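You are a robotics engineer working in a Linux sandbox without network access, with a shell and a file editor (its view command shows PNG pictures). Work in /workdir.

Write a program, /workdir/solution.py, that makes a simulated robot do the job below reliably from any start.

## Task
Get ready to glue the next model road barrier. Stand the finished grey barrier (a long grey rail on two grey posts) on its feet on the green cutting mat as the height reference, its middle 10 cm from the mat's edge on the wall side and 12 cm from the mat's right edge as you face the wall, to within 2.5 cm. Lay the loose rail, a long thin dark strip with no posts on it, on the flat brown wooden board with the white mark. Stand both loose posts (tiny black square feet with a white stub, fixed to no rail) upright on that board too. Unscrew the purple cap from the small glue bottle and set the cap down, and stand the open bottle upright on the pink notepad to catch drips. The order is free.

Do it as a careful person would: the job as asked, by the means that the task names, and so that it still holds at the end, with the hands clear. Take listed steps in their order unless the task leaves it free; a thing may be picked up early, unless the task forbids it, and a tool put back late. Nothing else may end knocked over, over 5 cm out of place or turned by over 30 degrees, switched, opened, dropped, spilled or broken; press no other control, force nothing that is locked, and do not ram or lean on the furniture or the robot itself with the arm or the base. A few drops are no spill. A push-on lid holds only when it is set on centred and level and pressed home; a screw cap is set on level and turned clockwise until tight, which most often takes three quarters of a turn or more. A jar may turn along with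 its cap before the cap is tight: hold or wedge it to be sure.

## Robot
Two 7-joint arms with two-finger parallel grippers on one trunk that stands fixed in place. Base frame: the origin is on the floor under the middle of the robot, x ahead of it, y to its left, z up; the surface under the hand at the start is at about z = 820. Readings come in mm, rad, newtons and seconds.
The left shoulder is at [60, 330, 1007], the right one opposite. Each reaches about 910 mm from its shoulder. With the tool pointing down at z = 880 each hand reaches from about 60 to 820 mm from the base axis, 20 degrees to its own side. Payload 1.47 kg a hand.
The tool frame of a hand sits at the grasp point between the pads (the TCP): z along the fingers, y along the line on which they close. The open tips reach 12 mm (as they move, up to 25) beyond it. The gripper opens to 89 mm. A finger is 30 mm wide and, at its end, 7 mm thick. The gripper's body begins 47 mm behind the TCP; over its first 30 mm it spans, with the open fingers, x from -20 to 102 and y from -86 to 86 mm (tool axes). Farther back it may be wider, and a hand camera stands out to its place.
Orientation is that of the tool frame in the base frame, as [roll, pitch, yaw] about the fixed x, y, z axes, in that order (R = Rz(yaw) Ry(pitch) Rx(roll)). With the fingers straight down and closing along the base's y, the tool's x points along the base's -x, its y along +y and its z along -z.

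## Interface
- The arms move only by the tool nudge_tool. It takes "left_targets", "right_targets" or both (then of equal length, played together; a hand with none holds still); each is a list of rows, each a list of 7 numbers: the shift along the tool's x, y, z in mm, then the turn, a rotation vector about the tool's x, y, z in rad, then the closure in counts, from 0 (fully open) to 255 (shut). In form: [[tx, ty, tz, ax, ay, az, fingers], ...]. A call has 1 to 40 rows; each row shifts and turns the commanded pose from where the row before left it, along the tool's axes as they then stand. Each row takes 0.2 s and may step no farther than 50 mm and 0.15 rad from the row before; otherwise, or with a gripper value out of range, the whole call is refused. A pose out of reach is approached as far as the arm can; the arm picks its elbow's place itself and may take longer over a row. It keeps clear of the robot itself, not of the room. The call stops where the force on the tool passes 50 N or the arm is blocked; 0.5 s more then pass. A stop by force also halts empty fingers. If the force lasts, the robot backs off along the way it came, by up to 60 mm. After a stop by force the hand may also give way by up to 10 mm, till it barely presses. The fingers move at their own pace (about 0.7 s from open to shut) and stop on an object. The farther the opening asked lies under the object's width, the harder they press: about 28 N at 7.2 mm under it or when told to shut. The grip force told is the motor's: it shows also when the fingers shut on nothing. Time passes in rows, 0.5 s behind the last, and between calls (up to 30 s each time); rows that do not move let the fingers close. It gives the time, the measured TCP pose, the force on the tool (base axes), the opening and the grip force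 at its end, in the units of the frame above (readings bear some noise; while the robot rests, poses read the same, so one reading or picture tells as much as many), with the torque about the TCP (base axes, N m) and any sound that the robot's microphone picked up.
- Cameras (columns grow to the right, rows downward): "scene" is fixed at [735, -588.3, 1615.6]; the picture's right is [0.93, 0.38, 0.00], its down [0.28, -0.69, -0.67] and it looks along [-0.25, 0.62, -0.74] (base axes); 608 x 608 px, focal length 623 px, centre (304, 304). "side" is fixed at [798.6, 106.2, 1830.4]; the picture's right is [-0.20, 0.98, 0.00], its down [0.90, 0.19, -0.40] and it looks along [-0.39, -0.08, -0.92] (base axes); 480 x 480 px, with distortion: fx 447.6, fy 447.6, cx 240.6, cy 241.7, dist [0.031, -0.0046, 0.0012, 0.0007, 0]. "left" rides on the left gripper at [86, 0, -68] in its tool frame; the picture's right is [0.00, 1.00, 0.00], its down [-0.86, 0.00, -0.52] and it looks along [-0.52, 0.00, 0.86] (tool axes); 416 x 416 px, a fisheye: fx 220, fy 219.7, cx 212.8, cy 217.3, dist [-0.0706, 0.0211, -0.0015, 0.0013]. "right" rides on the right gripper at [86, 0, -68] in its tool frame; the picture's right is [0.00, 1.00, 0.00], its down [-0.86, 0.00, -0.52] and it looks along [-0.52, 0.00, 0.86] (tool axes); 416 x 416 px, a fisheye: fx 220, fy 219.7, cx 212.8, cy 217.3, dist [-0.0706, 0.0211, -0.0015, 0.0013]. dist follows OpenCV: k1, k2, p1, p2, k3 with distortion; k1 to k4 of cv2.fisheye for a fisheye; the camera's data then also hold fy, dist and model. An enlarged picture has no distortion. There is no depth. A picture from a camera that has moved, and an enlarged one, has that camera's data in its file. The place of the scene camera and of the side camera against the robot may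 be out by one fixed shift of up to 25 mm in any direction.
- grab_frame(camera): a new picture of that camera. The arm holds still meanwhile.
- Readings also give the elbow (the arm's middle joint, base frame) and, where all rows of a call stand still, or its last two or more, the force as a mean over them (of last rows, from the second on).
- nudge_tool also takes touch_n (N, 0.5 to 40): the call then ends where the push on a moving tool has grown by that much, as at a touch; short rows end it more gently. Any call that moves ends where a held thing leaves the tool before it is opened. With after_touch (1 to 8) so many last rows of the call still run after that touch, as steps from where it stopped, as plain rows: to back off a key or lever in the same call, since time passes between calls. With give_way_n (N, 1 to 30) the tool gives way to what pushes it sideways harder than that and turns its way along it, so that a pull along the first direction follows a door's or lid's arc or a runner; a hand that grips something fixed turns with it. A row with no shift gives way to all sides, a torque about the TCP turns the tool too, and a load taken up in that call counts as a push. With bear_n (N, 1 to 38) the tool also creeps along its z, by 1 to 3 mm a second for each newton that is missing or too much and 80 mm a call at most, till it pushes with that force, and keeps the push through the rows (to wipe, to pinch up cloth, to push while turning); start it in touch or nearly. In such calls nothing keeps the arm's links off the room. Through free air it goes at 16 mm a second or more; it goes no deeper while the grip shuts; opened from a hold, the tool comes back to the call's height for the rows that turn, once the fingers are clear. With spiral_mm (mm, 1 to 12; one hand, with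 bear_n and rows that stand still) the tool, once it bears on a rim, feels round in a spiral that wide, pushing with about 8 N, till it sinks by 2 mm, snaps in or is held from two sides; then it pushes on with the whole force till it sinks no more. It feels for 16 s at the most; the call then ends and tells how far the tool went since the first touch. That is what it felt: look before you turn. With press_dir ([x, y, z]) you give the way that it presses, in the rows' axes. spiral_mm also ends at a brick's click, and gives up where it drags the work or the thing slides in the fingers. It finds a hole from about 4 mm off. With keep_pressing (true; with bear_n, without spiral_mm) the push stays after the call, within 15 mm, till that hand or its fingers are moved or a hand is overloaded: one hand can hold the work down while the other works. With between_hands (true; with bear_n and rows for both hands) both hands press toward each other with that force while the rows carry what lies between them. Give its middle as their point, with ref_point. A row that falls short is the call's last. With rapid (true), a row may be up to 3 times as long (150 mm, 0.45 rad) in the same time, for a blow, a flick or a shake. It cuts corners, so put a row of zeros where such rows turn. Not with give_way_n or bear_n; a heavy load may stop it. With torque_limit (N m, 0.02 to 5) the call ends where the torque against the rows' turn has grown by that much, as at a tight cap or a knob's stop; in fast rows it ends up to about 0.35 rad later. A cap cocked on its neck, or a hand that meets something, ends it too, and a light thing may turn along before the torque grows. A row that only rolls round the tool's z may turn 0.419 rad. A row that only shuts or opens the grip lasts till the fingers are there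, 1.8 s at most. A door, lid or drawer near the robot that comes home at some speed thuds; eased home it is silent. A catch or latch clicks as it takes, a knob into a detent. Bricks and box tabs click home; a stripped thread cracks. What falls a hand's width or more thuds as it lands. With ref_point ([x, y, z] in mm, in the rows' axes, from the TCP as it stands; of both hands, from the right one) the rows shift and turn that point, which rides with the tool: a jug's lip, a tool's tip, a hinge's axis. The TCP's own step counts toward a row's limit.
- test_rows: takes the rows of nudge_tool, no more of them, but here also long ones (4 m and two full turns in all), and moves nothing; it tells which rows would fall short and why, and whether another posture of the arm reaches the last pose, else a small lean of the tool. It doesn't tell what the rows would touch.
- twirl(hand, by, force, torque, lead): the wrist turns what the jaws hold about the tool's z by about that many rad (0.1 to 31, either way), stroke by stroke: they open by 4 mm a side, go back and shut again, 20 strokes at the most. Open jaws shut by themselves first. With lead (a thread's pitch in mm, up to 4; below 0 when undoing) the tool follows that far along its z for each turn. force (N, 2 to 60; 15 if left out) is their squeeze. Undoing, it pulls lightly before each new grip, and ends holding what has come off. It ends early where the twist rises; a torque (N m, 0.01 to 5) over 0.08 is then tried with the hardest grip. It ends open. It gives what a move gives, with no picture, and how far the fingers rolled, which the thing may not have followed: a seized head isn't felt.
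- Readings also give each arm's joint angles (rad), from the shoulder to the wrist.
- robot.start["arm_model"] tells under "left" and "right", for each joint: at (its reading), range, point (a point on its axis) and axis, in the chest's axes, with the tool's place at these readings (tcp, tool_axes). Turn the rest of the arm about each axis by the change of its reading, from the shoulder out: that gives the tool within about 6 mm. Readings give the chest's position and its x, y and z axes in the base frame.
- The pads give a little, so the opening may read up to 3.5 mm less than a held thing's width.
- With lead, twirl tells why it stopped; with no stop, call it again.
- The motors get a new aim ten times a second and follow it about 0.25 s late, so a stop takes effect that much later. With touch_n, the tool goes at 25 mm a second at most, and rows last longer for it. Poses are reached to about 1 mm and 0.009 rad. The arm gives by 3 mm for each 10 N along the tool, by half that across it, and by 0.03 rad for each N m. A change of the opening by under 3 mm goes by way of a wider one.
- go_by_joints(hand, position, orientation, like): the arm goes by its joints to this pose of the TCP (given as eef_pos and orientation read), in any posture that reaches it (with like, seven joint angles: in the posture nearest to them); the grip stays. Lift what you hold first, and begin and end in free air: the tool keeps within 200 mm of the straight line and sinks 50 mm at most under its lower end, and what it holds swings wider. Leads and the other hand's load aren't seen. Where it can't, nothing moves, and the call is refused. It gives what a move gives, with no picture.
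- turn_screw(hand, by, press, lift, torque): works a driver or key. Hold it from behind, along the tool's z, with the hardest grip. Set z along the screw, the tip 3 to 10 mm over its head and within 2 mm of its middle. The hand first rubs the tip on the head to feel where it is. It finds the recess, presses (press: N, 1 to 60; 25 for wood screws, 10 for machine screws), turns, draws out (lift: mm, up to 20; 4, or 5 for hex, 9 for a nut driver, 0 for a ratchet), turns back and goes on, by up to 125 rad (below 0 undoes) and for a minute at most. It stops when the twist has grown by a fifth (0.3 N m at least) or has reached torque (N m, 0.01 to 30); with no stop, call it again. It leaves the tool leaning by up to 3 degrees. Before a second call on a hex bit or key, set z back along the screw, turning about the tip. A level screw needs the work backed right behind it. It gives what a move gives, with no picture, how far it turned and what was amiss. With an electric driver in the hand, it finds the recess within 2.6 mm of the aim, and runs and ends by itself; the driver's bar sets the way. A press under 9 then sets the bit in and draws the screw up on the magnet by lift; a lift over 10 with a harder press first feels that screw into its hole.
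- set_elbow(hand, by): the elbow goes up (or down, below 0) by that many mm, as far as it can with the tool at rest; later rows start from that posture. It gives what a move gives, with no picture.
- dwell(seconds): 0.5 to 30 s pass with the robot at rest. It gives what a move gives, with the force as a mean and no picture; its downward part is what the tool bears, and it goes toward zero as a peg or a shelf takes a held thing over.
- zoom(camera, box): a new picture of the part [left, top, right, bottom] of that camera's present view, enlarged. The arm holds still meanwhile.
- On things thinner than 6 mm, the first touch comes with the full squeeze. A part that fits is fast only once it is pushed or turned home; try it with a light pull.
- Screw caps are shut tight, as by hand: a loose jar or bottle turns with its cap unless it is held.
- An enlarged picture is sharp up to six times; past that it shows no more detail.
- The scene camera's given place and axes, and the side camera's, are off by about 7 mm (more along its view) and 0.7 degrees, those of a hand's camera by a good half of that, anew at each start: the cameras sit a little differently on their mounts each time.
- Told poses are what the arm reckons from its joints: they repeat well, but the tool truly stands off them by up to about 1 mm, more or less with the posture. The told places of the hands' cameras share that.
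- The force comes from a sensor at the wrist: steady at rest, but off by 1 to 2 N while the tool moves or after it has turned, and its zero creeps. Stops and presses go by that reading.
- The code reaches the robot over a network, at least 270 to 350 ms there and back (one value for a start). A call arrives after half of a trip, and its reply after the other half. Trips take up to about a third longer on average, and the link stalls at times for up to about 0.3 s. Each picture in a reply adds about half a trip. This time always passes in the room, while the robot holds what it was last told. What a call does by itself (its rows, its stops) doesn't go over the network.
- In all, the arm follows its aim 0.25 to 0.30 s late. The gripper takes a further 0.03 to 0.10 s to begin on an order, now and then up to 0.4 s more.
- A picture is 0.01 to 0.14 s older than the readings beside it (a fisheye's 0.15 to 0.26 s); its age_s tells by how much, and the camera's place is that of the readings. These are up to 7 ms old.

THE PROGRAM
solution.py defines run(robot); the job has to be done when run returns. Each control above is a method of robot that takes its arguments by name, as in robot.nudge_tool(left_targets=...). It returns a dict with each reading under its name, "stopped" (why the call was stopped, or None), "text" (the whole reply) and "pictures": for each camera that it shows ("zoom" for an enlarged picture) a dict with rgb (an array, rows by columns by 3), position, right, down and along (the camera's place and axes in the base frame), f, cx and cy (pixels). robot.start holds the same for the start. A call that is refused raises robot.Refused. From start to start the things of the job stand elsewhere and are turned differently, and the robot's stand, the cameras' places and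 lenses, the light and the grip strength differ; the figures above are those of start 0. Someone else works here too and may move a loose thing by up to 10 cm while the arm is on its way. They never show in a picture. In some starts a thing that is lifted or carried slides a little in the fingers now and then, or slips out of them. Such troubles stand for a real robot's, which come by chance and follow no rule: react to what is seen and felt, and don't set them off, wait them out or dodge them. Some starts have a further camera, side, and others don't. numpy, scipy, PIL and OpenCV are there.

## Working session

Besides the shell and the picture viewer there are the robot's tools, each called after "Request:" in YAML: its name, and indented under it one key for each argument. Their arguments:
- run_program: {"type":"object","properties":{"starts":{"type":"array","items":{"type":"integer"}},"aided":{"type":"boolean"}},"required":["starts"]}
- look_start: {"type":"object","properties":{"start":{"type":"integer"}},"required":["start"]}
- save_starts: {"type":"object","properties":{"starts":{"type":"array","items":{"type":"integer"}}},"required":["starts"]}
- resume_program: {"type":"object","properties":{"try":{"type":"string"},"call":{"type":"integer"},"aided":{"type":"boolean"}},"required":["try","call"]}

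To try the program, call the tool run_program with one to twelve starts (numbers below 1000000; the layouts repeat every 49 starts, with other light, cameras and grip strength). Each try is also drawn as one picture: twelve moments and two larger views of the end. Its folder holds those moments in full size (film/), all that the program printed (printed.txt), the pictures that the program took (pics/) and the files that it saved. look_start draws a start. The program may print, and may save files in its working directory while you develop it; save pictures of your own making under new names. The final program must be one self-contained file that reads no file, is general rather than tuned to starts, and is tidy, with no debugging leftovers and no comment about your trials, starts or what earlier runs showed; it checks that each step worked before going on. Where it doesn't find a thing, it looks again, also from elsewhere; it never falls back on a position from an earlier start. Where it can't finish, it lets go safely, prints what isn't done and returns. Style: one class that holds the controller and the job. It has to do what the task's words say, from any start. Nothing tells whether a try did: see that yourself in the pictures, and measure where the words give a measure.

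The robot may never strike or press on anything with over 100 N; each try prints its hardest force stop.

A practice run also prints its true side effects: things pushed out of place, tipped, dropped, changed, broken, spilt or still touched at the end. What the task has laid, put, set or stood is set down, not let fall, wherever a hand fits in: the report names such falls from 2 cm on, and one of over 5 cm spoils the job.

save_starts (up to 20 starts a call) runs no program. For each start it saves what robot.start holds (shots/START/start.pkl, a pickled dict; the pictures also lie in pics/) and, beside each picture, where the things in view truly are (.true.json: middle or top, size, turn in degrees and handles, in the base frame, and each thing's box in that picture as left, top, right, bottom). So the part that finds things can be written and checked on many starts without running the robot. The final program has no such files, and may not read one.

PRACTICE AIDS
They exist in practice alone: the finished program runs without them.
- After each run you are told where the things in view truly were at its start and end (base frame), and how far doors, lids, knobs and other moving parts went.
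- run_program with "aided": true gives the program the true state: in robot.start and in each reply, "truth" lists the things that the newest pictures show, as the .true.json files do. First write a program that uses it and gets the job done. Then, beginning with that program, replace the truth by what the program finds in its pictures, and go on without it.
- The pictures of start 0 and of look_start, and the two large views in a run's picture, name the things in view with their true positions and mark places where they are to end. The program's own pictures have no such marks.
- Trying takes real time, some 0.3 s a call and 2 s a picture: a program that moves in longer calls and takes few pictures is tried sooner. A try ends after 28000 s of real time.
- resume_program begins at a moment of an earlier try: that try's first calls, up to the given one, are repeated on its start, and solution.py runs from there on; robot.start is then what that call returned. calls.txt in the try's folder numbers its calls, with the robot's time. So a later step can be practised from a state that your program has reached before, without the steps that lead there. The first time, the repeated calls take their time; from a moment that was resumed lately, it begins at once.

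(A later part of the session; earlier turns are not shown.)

View /workdir/shots/0/pics/000_scene.png

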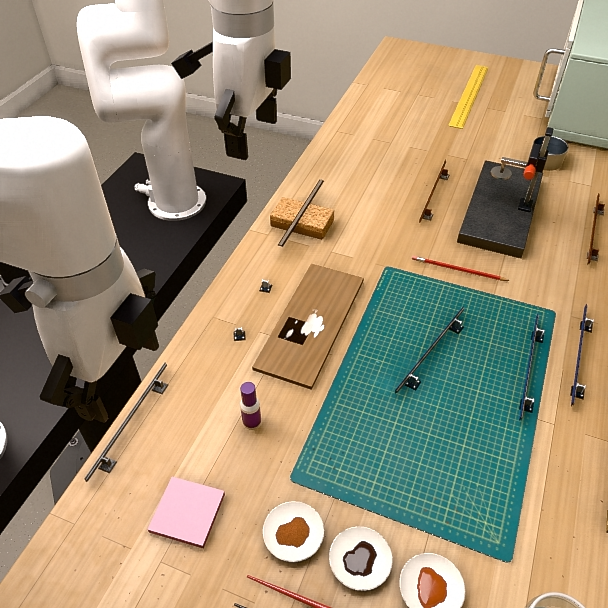

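```bash
cd /workdir; cat > tab.py <<'E'
import json,pickle,glob,sys,os
for s in sorted(int(x) for x in os.listdir('shots')):
    d=pickle.load(open(f'shots/{s}/start.pkl','rb'))
    T={}
    for f in glob.glob(f'shots/{s}/pics/*.true.json'):
        for t in json.load(open(f))['things']:
            T[(t['name'],tuple(t['centre']))]=t
    print('==',s,list(d['pictures']),d['left_eef_pos'],d['right_eef_pos'],d['chest position'],d['pictures']['scene']['position'],d['pictures']['scene']['f'])
    for k,t in sorted(T.items()):
        if any(w in k[0] for w in ['barrier','mat','board','glue b','sticky','sanding']):
            print('   ',k[0],t['centre'],t.get('size'),t.get('yaw'),t.get('tilt'),t.get('foot_top_z'))
E
python tab.py
```

```text
== 0 ['scene', 'right', 'left', 'side'] [376.7, 106.1, 1125.0] [411.8, -298.4, 1084.7] [-0.1, -0.1, 1007.1] [ 735.  -588.3 1615.6] 623.3
    barrier post [386.0, 95.0, 829.0] [20.0, 20.0, 19.0] 98.0 0 [820.0, 839.0]
    barrier post [391.0, -20.0, 829.0] [20.0, 20.0, 19.0] 118.0 0 [820.0, 839.0]
    barrier rail [380.0, 280.0, 852.0] [210.0, 10.0, 3.0] -90.0 0 [850.0, 853.0]
    cutting mat [715.0, 0.0, 821.0] [450.0, 300.0, 3.0] -90.0 0 [820.0, 823.0]
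    diorama base board [490.0, 50.0, 824.0] [250.0, 100.0, 9.0] -90.0 0 [820.0, 829.0]
    grey model barrier [323.0, -227.0, 829.0] [210.0, 20.0, 19.0] -90.0 0 [820.0, 839.0]
    sanding block [380.0, 280.0, 835.0] [110.0, 62.0, 30.0] 0.0 0 [820.0, 850.0]
    sticky notes [460.0, -316.0, 825.0] [76.0, 76.0, 10.0] -84.0 0 [820.0, 830.0]
    super glue bottle [480.0, -160.0, 862.0] [27.0, 27.0, 85.0] -90.0 0 [820.0, 905.0]
== 1 ['scene', 'right', 'left', 'side'] [368.3, 132.3, 1107.4] [412.4, -210.4, 1096.8] [0.1, 0.1, 1007.0] [ 993.  -525.7 1647.3] 593.5
    barrier post [426.0, 56.0, 829.0] [20.0, 20.0, 19.0] -65.0 0 [820.0, 839.0]
    barrier post [470.0, 0.0, 829.0] [20.0, 20.0, 19.0] -90.0 0 [820.0, 839.0]
    barrier rail [480.0, 280.0, 852.0] [210.0, 10.0, 3.0] -90.0 0 [850.0, 853.0]
    cutting mat [815.0, 0.0, 821.0] [450.0, 300.0, 3.0] -90.0 0 [820.0, 823.0]
    diorama base board [570.0, 59.0, 824.0] [250.0, 100.0, 9.0] 78.0 0 [820.0, 829.0]
    grey model barrier [431.0, -81.0, 829.0] [210.0, 20.0, 19.0] -90.0 0 [820.0, 839.0]
    sanding block [480.0, 280.0, 835.0] [110.0, 62.0, 30.0] 0.0 0 [820.0, 850.0]
    sticky notes [596.0, -437.0, 825.0] [76.0, 76.0, 10.0] -94.0 0 [820.0, 830.0]
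    super glue bottle [580.0, -160.0, 862.0] [27.0, 27.0, 85.0] -90.0 0 [820.0, 905.0]
== 2 ['scene', 'right', 'left', 'side'] [379.2, 97.7, 1094.0] [331.2, -208.8, 1148.2] [0.0, -0.0, 1007.0] [ 934.8 -538.4 1536. ] 794.6
    barrier post [314.0, 82.0, 829.0] [20.0, 20.0, 19.0] -95.0 0 [820.0, 839.0]
    barrier post [315.0, -52.0, 829.0] [20.0, 20.0, 19.0] -125.0 0 [820.0, 839.0]
    barrier rail [380.0, 280.0, 852.0] [210.0, 10.0, 3.0] -90.0 0 [850.0, 853.0]
    cutting mat [715.0, 0.0, 821.0] [450.0, 300.0, 3.0] -90.0 0 [820.0, 823.0]
    diorama base board [490.0, 50.0, 824.0] [250.0, 100.0, 9.0] -90.0 0 [820.0, 829.0]
    glued barrier post [680.0, -9.0, 832.0] [20.0, 20.0, 19.0] -100.0 0 [823.0, 842.0]
    glued barrier post [716.0, 125.0, 832.0] [20.0, 20.0, 19.0] -106.0 0 [823.0, 842.0]
    glued barrier rail [690.0, 59.0, 836.0] [210.0, 10.0, 3.0] -106.0 90 [831.0, 842.0]
    grey model barrier [364.0, -155.0, 829.0] [210.0, 20.0, 19.0] -90.0 0 [820.0, 839.0]
    sanding block [380.0, 280.0, 835.0] [110.0, 62.0, 30.0] 0.0 0 [820.0, 850.0]
    sticky notes [460.0, -260.0, 825.0] [76.0, 76.0, 10.0] -168.0 0 [820.0, 830.0]
    super glue bottle [480.0, -160.0, 862.0] [27.0, 27.0, 85.0] -90.0 0 [820.0, 905.0]
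== 3 ['scene', 'right', 'left', 'side'] [375.2, 115.1, 1149.7] [396.1, -239.4, 1102.0] [0.0, 0.0, 1007.0] [ 109.   721.3 1409.2] 705.7
    barrier post [328.0, 97.0, 829.0] [20.0, 20.0, 19.0] -12.0 0 [820.0, 839.0]
    barrier post [396.0, 46.0, 829.0] [20.0, 20.0, 19.0] -155.0 0 [820.0, 839.0]
    barrier rail [380.0, 330.0, 852.0] [210.0, 10.0, 3.0] -90.0 0 [850.0, 853.0]
    cutting mat [715.0, 50.0, 821.0] [450.0, 300.0, 3.0] -90.0 0 [820.0, 823.0]
    diorama base board [490.0, 100.0, 824.0] [250.0, 100.0, 9.0] -90.0 0 [820.0, 829.0]
    grey model barrier [317.0, -162.0, 829.0] [210.0, 20.0, 19.0] -90.0 0 [820.0, 839.0]
    sanding block [380.0, 330.0, 835.0] [110.0, 62.0, 30.0] 0.0 0 [820.0, 850.0]
    sticky notes [412.0, -349.0, 825.0] [76.0, 76.0, 10.0] -34.0 0 [820.0, 830.0]
    super glue bottle [480.0, -110.0, 862.0] [27.0, 27.0, 85.0] -90.0 0 [820.0, 905.0]
== 4 ['scene', 'right', 'left', 'side'] [375.2, 111.3, 1139.6] [328.1, -213.2, 1170.8] [0.0, -0.1, 1007.3] [ 981.5  515.  2050.3] 824.1
    barrier post [319.0, 88.0, 829.0] [20.0, 20.0, 19.0] -137.0 0 [820.0, 839.0]
    barrier post [412.0, -79.0, 829.0] [20.0, 20.0, 19.0] -57.0 0 [820.0, 839.0]
    barrier rail [380.0, 280.0, 852.0] [210.0, 10.0, 3.0] -90.0 0 [850.0, 853.0]
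    cutting mat [715.0, 0.0, 821.0] [450.0, 300.0, 3.0] -90.0 0 [820.0, 823.0]
    diorama base board [490.0, 50.0, 824.0] [250.0, 100.0, 9.0] -90.0 0 [820.0, 829.0]
    glued barrier rail [690.0, 59.0, 836.0] [210.0, 10.0, 3.0] -106.0 90 [831.0, 842.0]
    grey model barrier [360.0, -166.0, 829.0] [210.0, 20.0, 19.0] -90.0 0 [820.0, 839.0]
    sanding block [380.0, 280.0, 835.0] [110.0, 62.0, 30.0] 0.0 0 [820.0, 850.0]
    sticky notes [402.0, -477.0, 825.0] [76.0, 76.0, 10.0] 12.0 0 [820.0, 830.0]
    super glue bottle [480.0, -160.0, 862.0] [27.0, 27.0, 85.0] -90.0 0 [820.0, 905.0]
== 5 ['scene', 'right', 'left', 'side'] [375.7, 110.7, 1174.0] [374.2, -273.7, 1130.5] [-0.1, -0.1, 1007.0] [1001.8 -269.3 1720.5] 683.9
    barrier post [352.0, -59.0, 829.0] [20.0, 20.0, 19.0] -123.0 0 [820.0, 839.0]
    barrier post [422.0, 52.0, 829.0] [20.0, 20.0, 19.0] 166.0 0 [820.0, 839.0]
    barrier rail [430.0, 280.0, 852.0] [210.0, 10.0, 3.0] -90.0 0 [850.0, 853.0]
    cutting mat [765.0, 0.0, 821.0] [450.0, 300.0, 3.0] -90.0 0 [820.0, 823.0]
    diorama base board [540.0, 50.0, 824.0] [250.0, 100.0, 9.0] -90.0 0 [820.0, 829.0]
    grey model barrier [463.0, -285.0, 829.0] [210.0, 20.0, 19.0] -90.0 0 [820.0, 839.0]
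    sanding block [430.0, 280.0, 835.0] [110.0, 62.0, 30.0] 0.0 0 [820.0, 850.0]
    sticky notes [394.0, -399.0, 825.0] [76.0, 76.0, 10.0] -166.0 0 [820.0, 830.0]
    super glue bottle [530.0, -160.0, 862.0] [27.0, 27.0, 85.0] -90.0 0 [820.0, 905.0]
== 6 ['scene', 'right', 'left', 'side'] [380.6, 92.4, 1086.6] [364.3, -145.0, 1100.5] [0.2, -0.1, 1006.9] [ 723.8 -658.5 1528.1] 553.1
    barrier post [381.0, 48.0, 829.0] [20.0, 20.0, 19.0] -124.0 0 [820.0, 839.0]
    barrier post [458.0, 132.0, 829.0] [20.0, 20.0, 19.0] 35.0 0 [820.0, 839.0]
    barrier rail [430.0, 330.0, 852.0] [210.0, 10.0, 3.0] -90.0 0 [850.0, 853.0]
    cutting mat [765.0, 50.0, 821.0] [450.0, 300.0, 3.0] -90.0 0 [820.0, 823.0]
    diorama base board [540.0, 100.0, 824.0] [250.0, 100.0, 9.0] -90.0 0 [820.0, 829.0]
    glued barrier post [730.0, 41.0, 832.0] [20.0, 20.0, 19.0] -100.0 0 [823.0, 842.0]
    glued barrier rail [740.0, 109.0, 836.0] [210.0, 10.0, 3.0] -106.0 90 [831.0, 842.0]
    grey model barrier [471.0, -257.0, 829.0] [210.0, 20.0, 19.0] -90.0 0 [820.0, 839.0]
    sanding block [430.0, 330.0, 835.0] [110.0, 62.0, 30.0] 0.0 0 [820.0, 850.0]
    sticky notes [546.0, -330.0, 825.0] [76.0, 76.0, 10.0] -122.0 0 [820.0, 830.0]
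    super glue bottle [530.0, -110.0, 862.0] [27.0, 27.0, 85.0] -90.0 0 [820.0, 905.0]
== 7 ['scene', 'right', 'left', 'side'] [377.1, 103.7, 1170.8] [382.7, -260.0, 1122.9] [0.0, -0.0, 1006.9] [ 751.4 -781.2 1524.1] 597.0
    barrier post [421.0, 11.0, 829.0] [20.0, 20.0, 19.0] 123.0 0 [820.0, 839.0]
    barrier post [491.0, 68.0, 829.0] [20.0, 20.0, 19.0] -39.0 0 [820.0, 839.0]
    barrier rail [480.0, 280.0, 852.0] [210.0, 10.0, 3.0] -90.0 0 [850.0, 853.0]
    cutting mat [815.0, 0.0, 821.0] [450.0, 300.0, 3.0] -90.0 0 [820.0, 823.0]
    diorama base board [597.0, 98.0, 824.0] [250.0, 100.0, 9.0] 97.0 0 [820.0, 829.0]
    grey model barrier [496.0, -215.0, 829.0] [210.0, 20.0, 19.0] -90.0 0 [820.0, 839.0]
    sanding block [480.0, 280.0, 835.0] [110.0, 62.0, 30.0] 0.0 0 [820.0, 850.0]
    sticky notes [546.0, -440.0, 825.0] [76.0, 76.0, 10.0] -15.0 0 [820.0, 830.0]
    super glue bottle [580.0, -160.0, 862.0] [27.0, 27.0, 85.0] -90.0 0 [820.0, 905.0]
== 8 ['scene', 'right', 'left', 'side'] [377.6, 103.8, 1182.2] [340.5, -193.2, 1156.7] [-0.1, -0.1, 1007.1] [ 179.8  794.6 1150.2] 715.4
    barrier post [354.0, 59.0, 829.0] [20.0, 20.0, 19.0] 94.0 0 [820.0, 839.0]
    barrier post [384.0, -11.0, 829.0] [20.0, 20.0, 19.0] 172.0 0 [820.0, 839.0]
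    barrier rail [430.0, 280.0, 852.0] [210.0, 10.0, 3.0] -90.0 0 [850.0, 853.0]
    cutting mat [765.0, 0.0, 821.0] [450.0, 300.0, 3.0] -90.0 0 [820.0, 823.0]
    diorama base board [531.0, 78.0, 824.0] [250.0, 100.0, 9.0] -104.0 0 [820.0, 829.0]
    grey model barrier [486.0, -206.0, 829.0] [210.0, 20.0, 19.0] -90.0 0 [820.0, 839.0]
    sanding block [430.0, 280.0, 835.0] [110.0, 62.0, 30.0] 0.0 0 [820.0, 850.0]
    sticky notes [466.0, -451.0, 825.0] [76.0, 76.0, 10.0] -56.0 0 [820.0, 830.0]
    super glue bottle [530.0, -160.0, 862.0] [27.0, 27.0, 85.0] -90.0 0 [820.0, 905.0]
== 9 ['scene', 'right', 'left', 'side'] [378.8, 98.6, 1151.9] [352.2, -171.1, 1169.3] [0.1, 0.1, 1006.9] [ 769.4 -653.5 1643.8] 629.2
    barrier post [450.0, 105.0, 829.0] [20.0, 20.0, 19.0] -38.0 0 [820.0, 839.0]
    barrier post [480.0, -59.0, 829.0] [20.0, 20.0, 19.0] 19.0 0 [820.0, 839.0]
    barrier rail [480.0, 280.0, 852.0] [210.0, 10.0, 3.0] -90.0 0 [850.0, 853.0]
    cutting mat [815.0, 0.0, 821.0] [450.0, 300.0, 3.0] -90.0 0 [820.0, 823.0]
    diorama base board [590.0, 50.0, 824.0] [250.0, 100.0, 9.0] -90.0 0 [820.0, 829.0]
    grey model barrier [640.0, -243.0, 829.0] [210.0, 20.0, 19.0] -90.0 0 [820.0, 839.0]
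    sanding block [480.0, 280.0, 835.0] [110.0, 62.0, 30.0] 0.0 0 [820.0, 850.0]
    sticky notes [469.0, -377.0, 825.0] [76.0, 76.0, 10.0] -62.0 0 [820.0, 830.0]
    super glue bottle [580.0, -160.0, 862.0] [27.0, 27.0, 85.0] -90.0 0 [820.0, 905.0]
== 10 ['scene', 'right', 'left', 'side'] [318.3, 35.4, 1172.4] [361.3, -288.5, 1101.6] [-0.1, 0.0, 1006.8] [ 885.7 -728.2 1586.9] 586.9
    barrier post [365.0, 22.0, 829.0] [20.0, 20.0, 19.0] 25.0 0 [820.0, 839.0]
    barrier post [378.0, -68.0, 829.0] [20.0, 20.0, 19.0] 37.0 0 [820.0, 839.0]
    barrier rail [430.0, 280.0, 852.0] [210.0, 10.0, 3.0] -90.0 0 [850.0, 853.0]
    cutting mat [765.0, 0.0, 821.0] [450.0, 300.0, 3.0] -90.0 0 [820.0, 823.0]
    diorama base board [521.0, 101.0, 824.0] [250.0, 100.0, 9.0] -93.0 0 [820.0, 829.0]
    grey model barrier [378.0, -275.0, 829.0] [210.0, 20.0, 19.0] -90.0 0 [820.0, 839.0]
    sanding block [430.0, 280.0, 835.0] [110.0, 62.0, 30.0] 0.0 0 [820.0, 850.0]
    sticky notes [565.0, -498.0, 825.0] [76.0, 76.0, 10.0] -84.0 0 [820.0, 830.0]
    super glue bottle [530.0, -160.0, 862.0] [27.0, 27.0, 85.0] -90.0 0 [820.0, 905.0]
== 11 ['scene', 'right', 'left', 'side'] [385.7, 64.7, 1140.8] [375.8, -270.7, 1129.3] [0.1, 0.1, 1006.9] [ 945.7 -619.1 1614.8] 626.1
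    barrier post [425.0, 47.0, 829.0] [20.0, 20.0, 19.0] -146.0 0 [820.0, 839.0]
    barrier post [544.0, -104.0, 829.0] [20.0, 20.0, 19.0] -68.0 0 [820.0, 839.0]
    barrier rail [480.0, 280.0, 852.0] [210.0, 10.0, 3.0] -90.0 0 [850.0, 853.0]
    cutting mat [815.0, 0.0, 821.0] [450.0, 300.0, 3.0] -90.0 0 [820.0, 823.0]
    diorama base board [570.0, 75.0, 824.0] [250.0, 100.0, 9.0] 98.0 0 [820.0, 829.0]
    grey model barrier [475.0, -139.0, 829.0] [210.0, 20.0, 19.0] -90.0 0 [820.0, 839.0]
    sanding block [480.0, 280.0, 835.0] [110.0, 62.0, 30.0] 0.0 0 [820.0, 850.0]
    sticky notes [471.0, -399.0, 825.0] [76.0, 76.0, 10.0] 151.0 0 [820.0, 830.0]
    super glue bottle [580.0, -160.0, 862.0] [27.0, 27.0, 85.0] -90.0 0 [820.0, 905.0]
== 12 ['scene', 'right', 'left', 'side'] [388.5, 50.7, 1061.0] [397.1, -376.7, 1113.5] [-0.1, -0.0, 1006.9] [ 812.4 -796.8 1537.6] 687.1
    barrier post [314.0, 43.0, 829.0] [20.0, 20.0, 19.0] -98.0 0 [820.0, 839.0]
    barrier post [411.0, -105.0, 829.0] [20.0, 20.0, 19.0] -72.0 0 [820.0, 839.0]
    barrier rail [380.0, 230.0, 852.0] [210.0, 10.0, 3.0] -90.0 0 [850.0, 853.0]
    cutting mat [715.0, -50.0, 821.0] [450.0, 300.0, 3.0] -90.0 0 [820.0, 823.0]
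    diorama base board [490.0, 0.0, 824.0] [250.0, 100.0, 9.0] -90.0 0 [820.0, 829.0]
    glued barrier post [680.0, -58.0, 832.0] [20.0, 20.0, 19.0] -100.0 0 [823.0, 842.0]
    glued barrier post [716.0, 76.0, 832.0] [20.0, 20.0, 19.0] -106.0 0 [823.0, 842.0]
    glued barrier rail [690.0, 9.0, 836.0] [210.0, 10.0, 3.0] -106.0 90 [831.0, 842.0]
    grey model barrier [396.0, -287.0, 829.0] [210.0, 20.0, 19.0] -90.0 0 [820.0, 839.0]
    sanding block [380.0, 230.0, 835.0] [110.0, 62.0, 30.0] 0.0 0 [820.0, 850.0]
    sticky notes [401.0, -455.0, 825.0] [76.0, 76.0, 10.0] 16.0 0 [820.0, 830.0]
    super glue bottle [480.0, -210.0, 862.0] [27.0, 27.0, 85.0] -90.0 0 [820.0, 905.0]
== 13 ['scene', 'right', 'left', 'side'] [368.8, 130.8, 1182.6] [320.4, -225.2, 1145.0] [-0.1, -0.1, 1007.1] [ 581.5 -570.4 1698.7] 663.8
    barrier post [369.0, -52.0, 829.0] [20.0, 20.0, 19.0] 70.0 0 [820.0, 839.0]
    barrier post [390.0, 76.0, 829.0] [20.0, 20.0, 19.0] 75.0 0 [820.0, 839.0]
    barrier rail [430.0, 280.0, 852.0] [210.0, 10.0, 3.0] -90.0 0 [850.0, 853.0]
    cutting mat [765.0, 0.0, 821.0] [450.0, 300.0, 3.0] -90.0 0 [820.0, 823.0]
    diorama base board [540.0, 50.0, 824.0] [250.0, 100.0, 9.0] -90.0 0 [820.0, 829.0]
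    grey model barrier [462.0, -88.0, 829.0] [210.0, 20.0, 19.0] -90.0 0 [820.0, 839.0]
    sanding block [430.0, 280.0, 835.0] [110.0, 62.0, 30.0] 0.0 0 [820.0, 850.0]
    sticky notes [491.0, -272.0, 825.0] [76.0, 76.0, 10.0] -19.0 0 [820.0, 830.0]
    super glue bottle [530.0, -160.0, 862.0] [27.0, 27.0, 85.0] -90.0 0 [820.0, 905.0]
== 14 ['scene', 'right', 'left', 'side'] [379.2, 98.3, 1158.9] [380.5, -263.2, 1088.0] [-0.1, -0.1, 1006.9] [ 705.7 -724.5 1549.8] 574.8
    barrier post [411.0, -77.0, 829.0] [20.0, 20.0, 19.0] 55.0 0 [820.0, 839.0]
    barrier post [411.0, 95.0, 829.0] [20.0, 20.0, 19.0] 58.0 0 [820.0, 839.0]
    barrier rail [480.0, 280.0, 852.0] [210.0, 10.0, 3.0] -90.0 0 [850.0, 853.0]
    cutting mat [815.0, 0.0, 821.0] [450.0, 300.0, 3.0] -90.0 0 [820.0, 823.0]
    diorama base board [553.0, 10.0, 824.0] [250.0, 100.0, 9.0] -89.0 0 [820.0, 829.0]
    grey model barrier [469.0, -167.0, 829.0] [210.0, 20.0, 19.0] -90.0 0 [820.0, 839.0]
    sanding block [480.0, 280.0, 835.0] [110.0, 62.0, 30.0] 0.0 0 [820.0, 850.0]
    sticky notes [488.0, -397.0, 825.0] [76.0, 76.0, 10.0] -78.0 0 [820.0, 830.0]
    super glue bottle [580.0, -160.0, 862.0] [27.0, 27.0, 85.0] -90.0 0 [820.0, 905.0]
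== 15 ['scene', 'right', 'left', 'side'] [375.2, 113.4, 1119.6] [368.5, -132.9, 1166.0] [-0.0, 0.2, 1006.9] [ 678.6 -576.3 1625.6] 566.2
    barrier post [432.0, -39.0, 829.0] [20.0, 20.0, 19.0] 159.0 0 [820.0, 839.0]
    barrier post [461.0, 111.0, 829.0] [20.0, 20.0, 19.0] 114.0 0 [820.0, 839.0]
    barrier rail [480.0, 330.0, 852.0] [210.0, 10.0, 3.0] -90.0 0 [850.0, 853.0]
    cutting mat [815.0, 50.0, 821.0] [450.0, 300.0, 3.0] -90.0 0 [820.0, 823.0]
    diorama base board [590.0, 100.0, 824.0] [250.0, 100.0, 9.0] -90.0 0 [820.0, 829.0]
    grey model barrier [517.0, -75.0, 829.0] [210.0, 20.0, 19.0] -90.0 0 [820.0, 839.0]
    sanding block [480.0, 330.0, 835.0] [110.0, 62.0, 30.0] 0.0 0 [820.0, 850.0]
    sticky notes [545.0, -250.0, 825.0] [76.0, 76.0, 10.0] -110.0 0 [820.0, 830.0]
    super glue bottle [580.0, -110.0, 862.0] [27.0, 27.0, 85.0] -90.0 0 [820.0, 905.0]
== 16 ['scene', 'right', 'left', 'side'] [359.4, 155.4, 1133.7] [362.4, -148.8, 1184.3] [0.1, 0.1, 1007.1] [ 946.2 -898.2 1791.6] 835.2
    barrier post [321.0, 24.0, 829.0] [20.0, 20.0, 19.0] -146.0 0 [820.0, 839.0]
    barrier post [324.0, 146.0, 829.0] [20.0, 20.0, 19.0] -42.0 0 [820.0, 839.0]
    barrier rail [380.0, 330.0, 852.0] [210.0, 10.0, 3.0] -90.0 0 [850.0, 853.0]
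    cutting mat [715.0, 50.0, 821.0] [450.0, 300.0, 3.0] -90.0 0 [820.0, 823.0]
    diorama base board [490.0, 100.0, 824.0] [250.0, 100.0, 9.0] -90.0 0 [820.0, 829.0]
    glued barrier rail [690.0, 109.0, 836.0] [210.0, 10.0, 3.0] -106.0 90 [831.0, 842.0]
    grey model barrier [410.0, -130.0, 829.0] [210.0, 20.0, 19.0] -90.0 0 [820.0, 839.0]
    sanding block [380.0, 330.0, 835.0] [110.0, 62.0, 30.0] 0.0 0 [820.0, 850.0]
    sticky notes [435.0, -429.0, 825.0] [76.0, 76.0, 10.0] 64.0 0 [820.0, 830.0]
    super glue bottle [480.0, -110.0, 862.0] [27.0, 27.0, 85.0] -90.0 0 [820.0, 905.0]
== 17 ['scene', 'right', 'left', 'side'] [363.8, 145.4, 1116.3] [363.5, -144.4, 1129.8] [0.1, 0.2, 1006.9] [ 982.8 -177.2 1739.8] 645.7
    barrier post [385.0, 129.0, 829.0] [20.0, 20.0, 19.0] -110.0 0 [820.0, 839.0]
    barrier post [462.0, 1.0, 829.0] [20.0, 20.0, 19.0] -146.0 0 [820.0, 839.0]
    barrier rail [430.0, 330.0, 852.0] [210.0, 10.0, 3.0] -90.0 0 [850.0, 853.0]
    cutting mat [765.0, 50.0, 821.0] [450.0, 300.0, 3.0] -90.0 0 [820.0, 823.0]
    diorama base board [540.0, 100.0, 824.0] [250.0, 100.0, 9.0] -90.0 0 [820.0, 829.0]
    grey model barrier [371.0, -123.0, 829.0] [210.0, 20.0, 19.0] -90.0 0 [820.0, 839.0]
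    sanding block [430.0, 330.0, 835.0] [110.0, 62.0, 30.0] 0.0 0 [820.0, 850.0]
    sticky notes [552.0, -213.0, 825.0] [76.0, 76.0, 10.0] 98.0 0 [820.0, 830.0]
    super glue bottle [530.0, -110.0, 862.0] [27.0, 27.0, 85.0] -90.0 0 [820.0, 905.0]
== 18 ['scene', 'right', 'left', 'side'] [375.8, 109.9, 1134.8] [348.7, -177.6, 1174.4] [-0.1, 0.2, 1007.0] [ 882.5 -727.1 1445. ] 648.1
    barrier post [402.0, 15.0, 829.0] [20.0, 20.0, 19.0] 164.0 0 [820.0, 839.0]
    barrier post [478.0, 97.0, 829.0] [20.0, 20.0, 19.0] -2.0 0 [820.0, 839.0]
    barrier rail [480.0, 280.0, 852.0] [210.0, 10.0, 3.0] -90.0 0 [850.0, 853.0]
    cutting mat [815.0, 0.0, 821.0] [450.0, 300.0, 3.0] -90.0 0 [820.0, 823.0]
    diorama base board [588.0, 104.0, 824.0] [250.0, 100.0, 9.0] 85.0 0 [820.0, 829.0]
    grey model barrier [501.0, -140.0, 829.0] [210.0, 20.0, 19.0] -90.0 0 [820.0, 839.0]
    sanding block [480.0, 280.0, 835.0] [110.0, 62.0, 30.0] 0.0 0 [820.0, 850.0]
    sticky notes [587.0, -329.0, 825.0] [76.0, 76.0, 10.0] -132.0 0 [820.0, 830.0]
    super glue bottle [580.0, -160.0, 862.0] [27.0, 27.0, 85.0] -90.0 0 [820.0, 905.0]
== 19 ['scene', 'right', 'left', 'side'] [318.5, 37.0, 1151.9] [379.7, -264.4, 1082.4] [-0.1, 0.1, 1006.9] [ 593.2   16.6 1913.8] 558.1
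    barrier post [434.0, -58.0, 829.0] [20.0, 20.0, 19.0] 65.0 0 [820.0, 839.0]
    barrier post [513.0, -16.0, 829.0] [20.0, 20.0, 19.0] -41.0 0 [820.0, 839.0]
    barrier rail [480.0, 230.0, 852.0] [210.0, 10.0, 3.0] -90.0 0 [850.0, 853.0]
    cutting mat [815.0, -50.0, 821.0] [450.0, 300.0, 3.0] -90.0 0 [820.0, 823.0]
    diorama base board [596.0, 21.0, 824.0] [250.0, 100.0, 9.0] 90.0 0 [820.0, 829.0]
    grey model barrier [433.0, -300.0, 829.0] [210.0, 20.0, 19.0] -90.0 0 [820.0, 839.0]
    sanding block [480.0, 230.0, 835.0] [110.0, 62.0, 30.0] 0.0 0 [820.0, 850.0]
    sticky notes [536.0, -469.0, 825.0] [76.0, 76.0, 10.0] -2.0 0 [820.0, 830.0]
    super glue bottle [580.0, -210.0, 862.0] [27.0, 27.0, 85.0] -90.0 0 [820.0, 905.0]
```

```bash
cd /workdir; mkdir -p my; python -c "
import cv2,numpy as np
for k in range(0,20,6):
    ims=[cv2.imread(f'shots/{s}/pics/000_scene.png') for s in range(k,min(20,k+6))]
    while len(ims)<6: ims.append(ims[0]*0)
    cv2.imwrite(f'my/sc{k}.png',np.vstack([np.hstack(ims[:3]),np.hstack(ims[3:])]))
"
```

```text
(no output)
```

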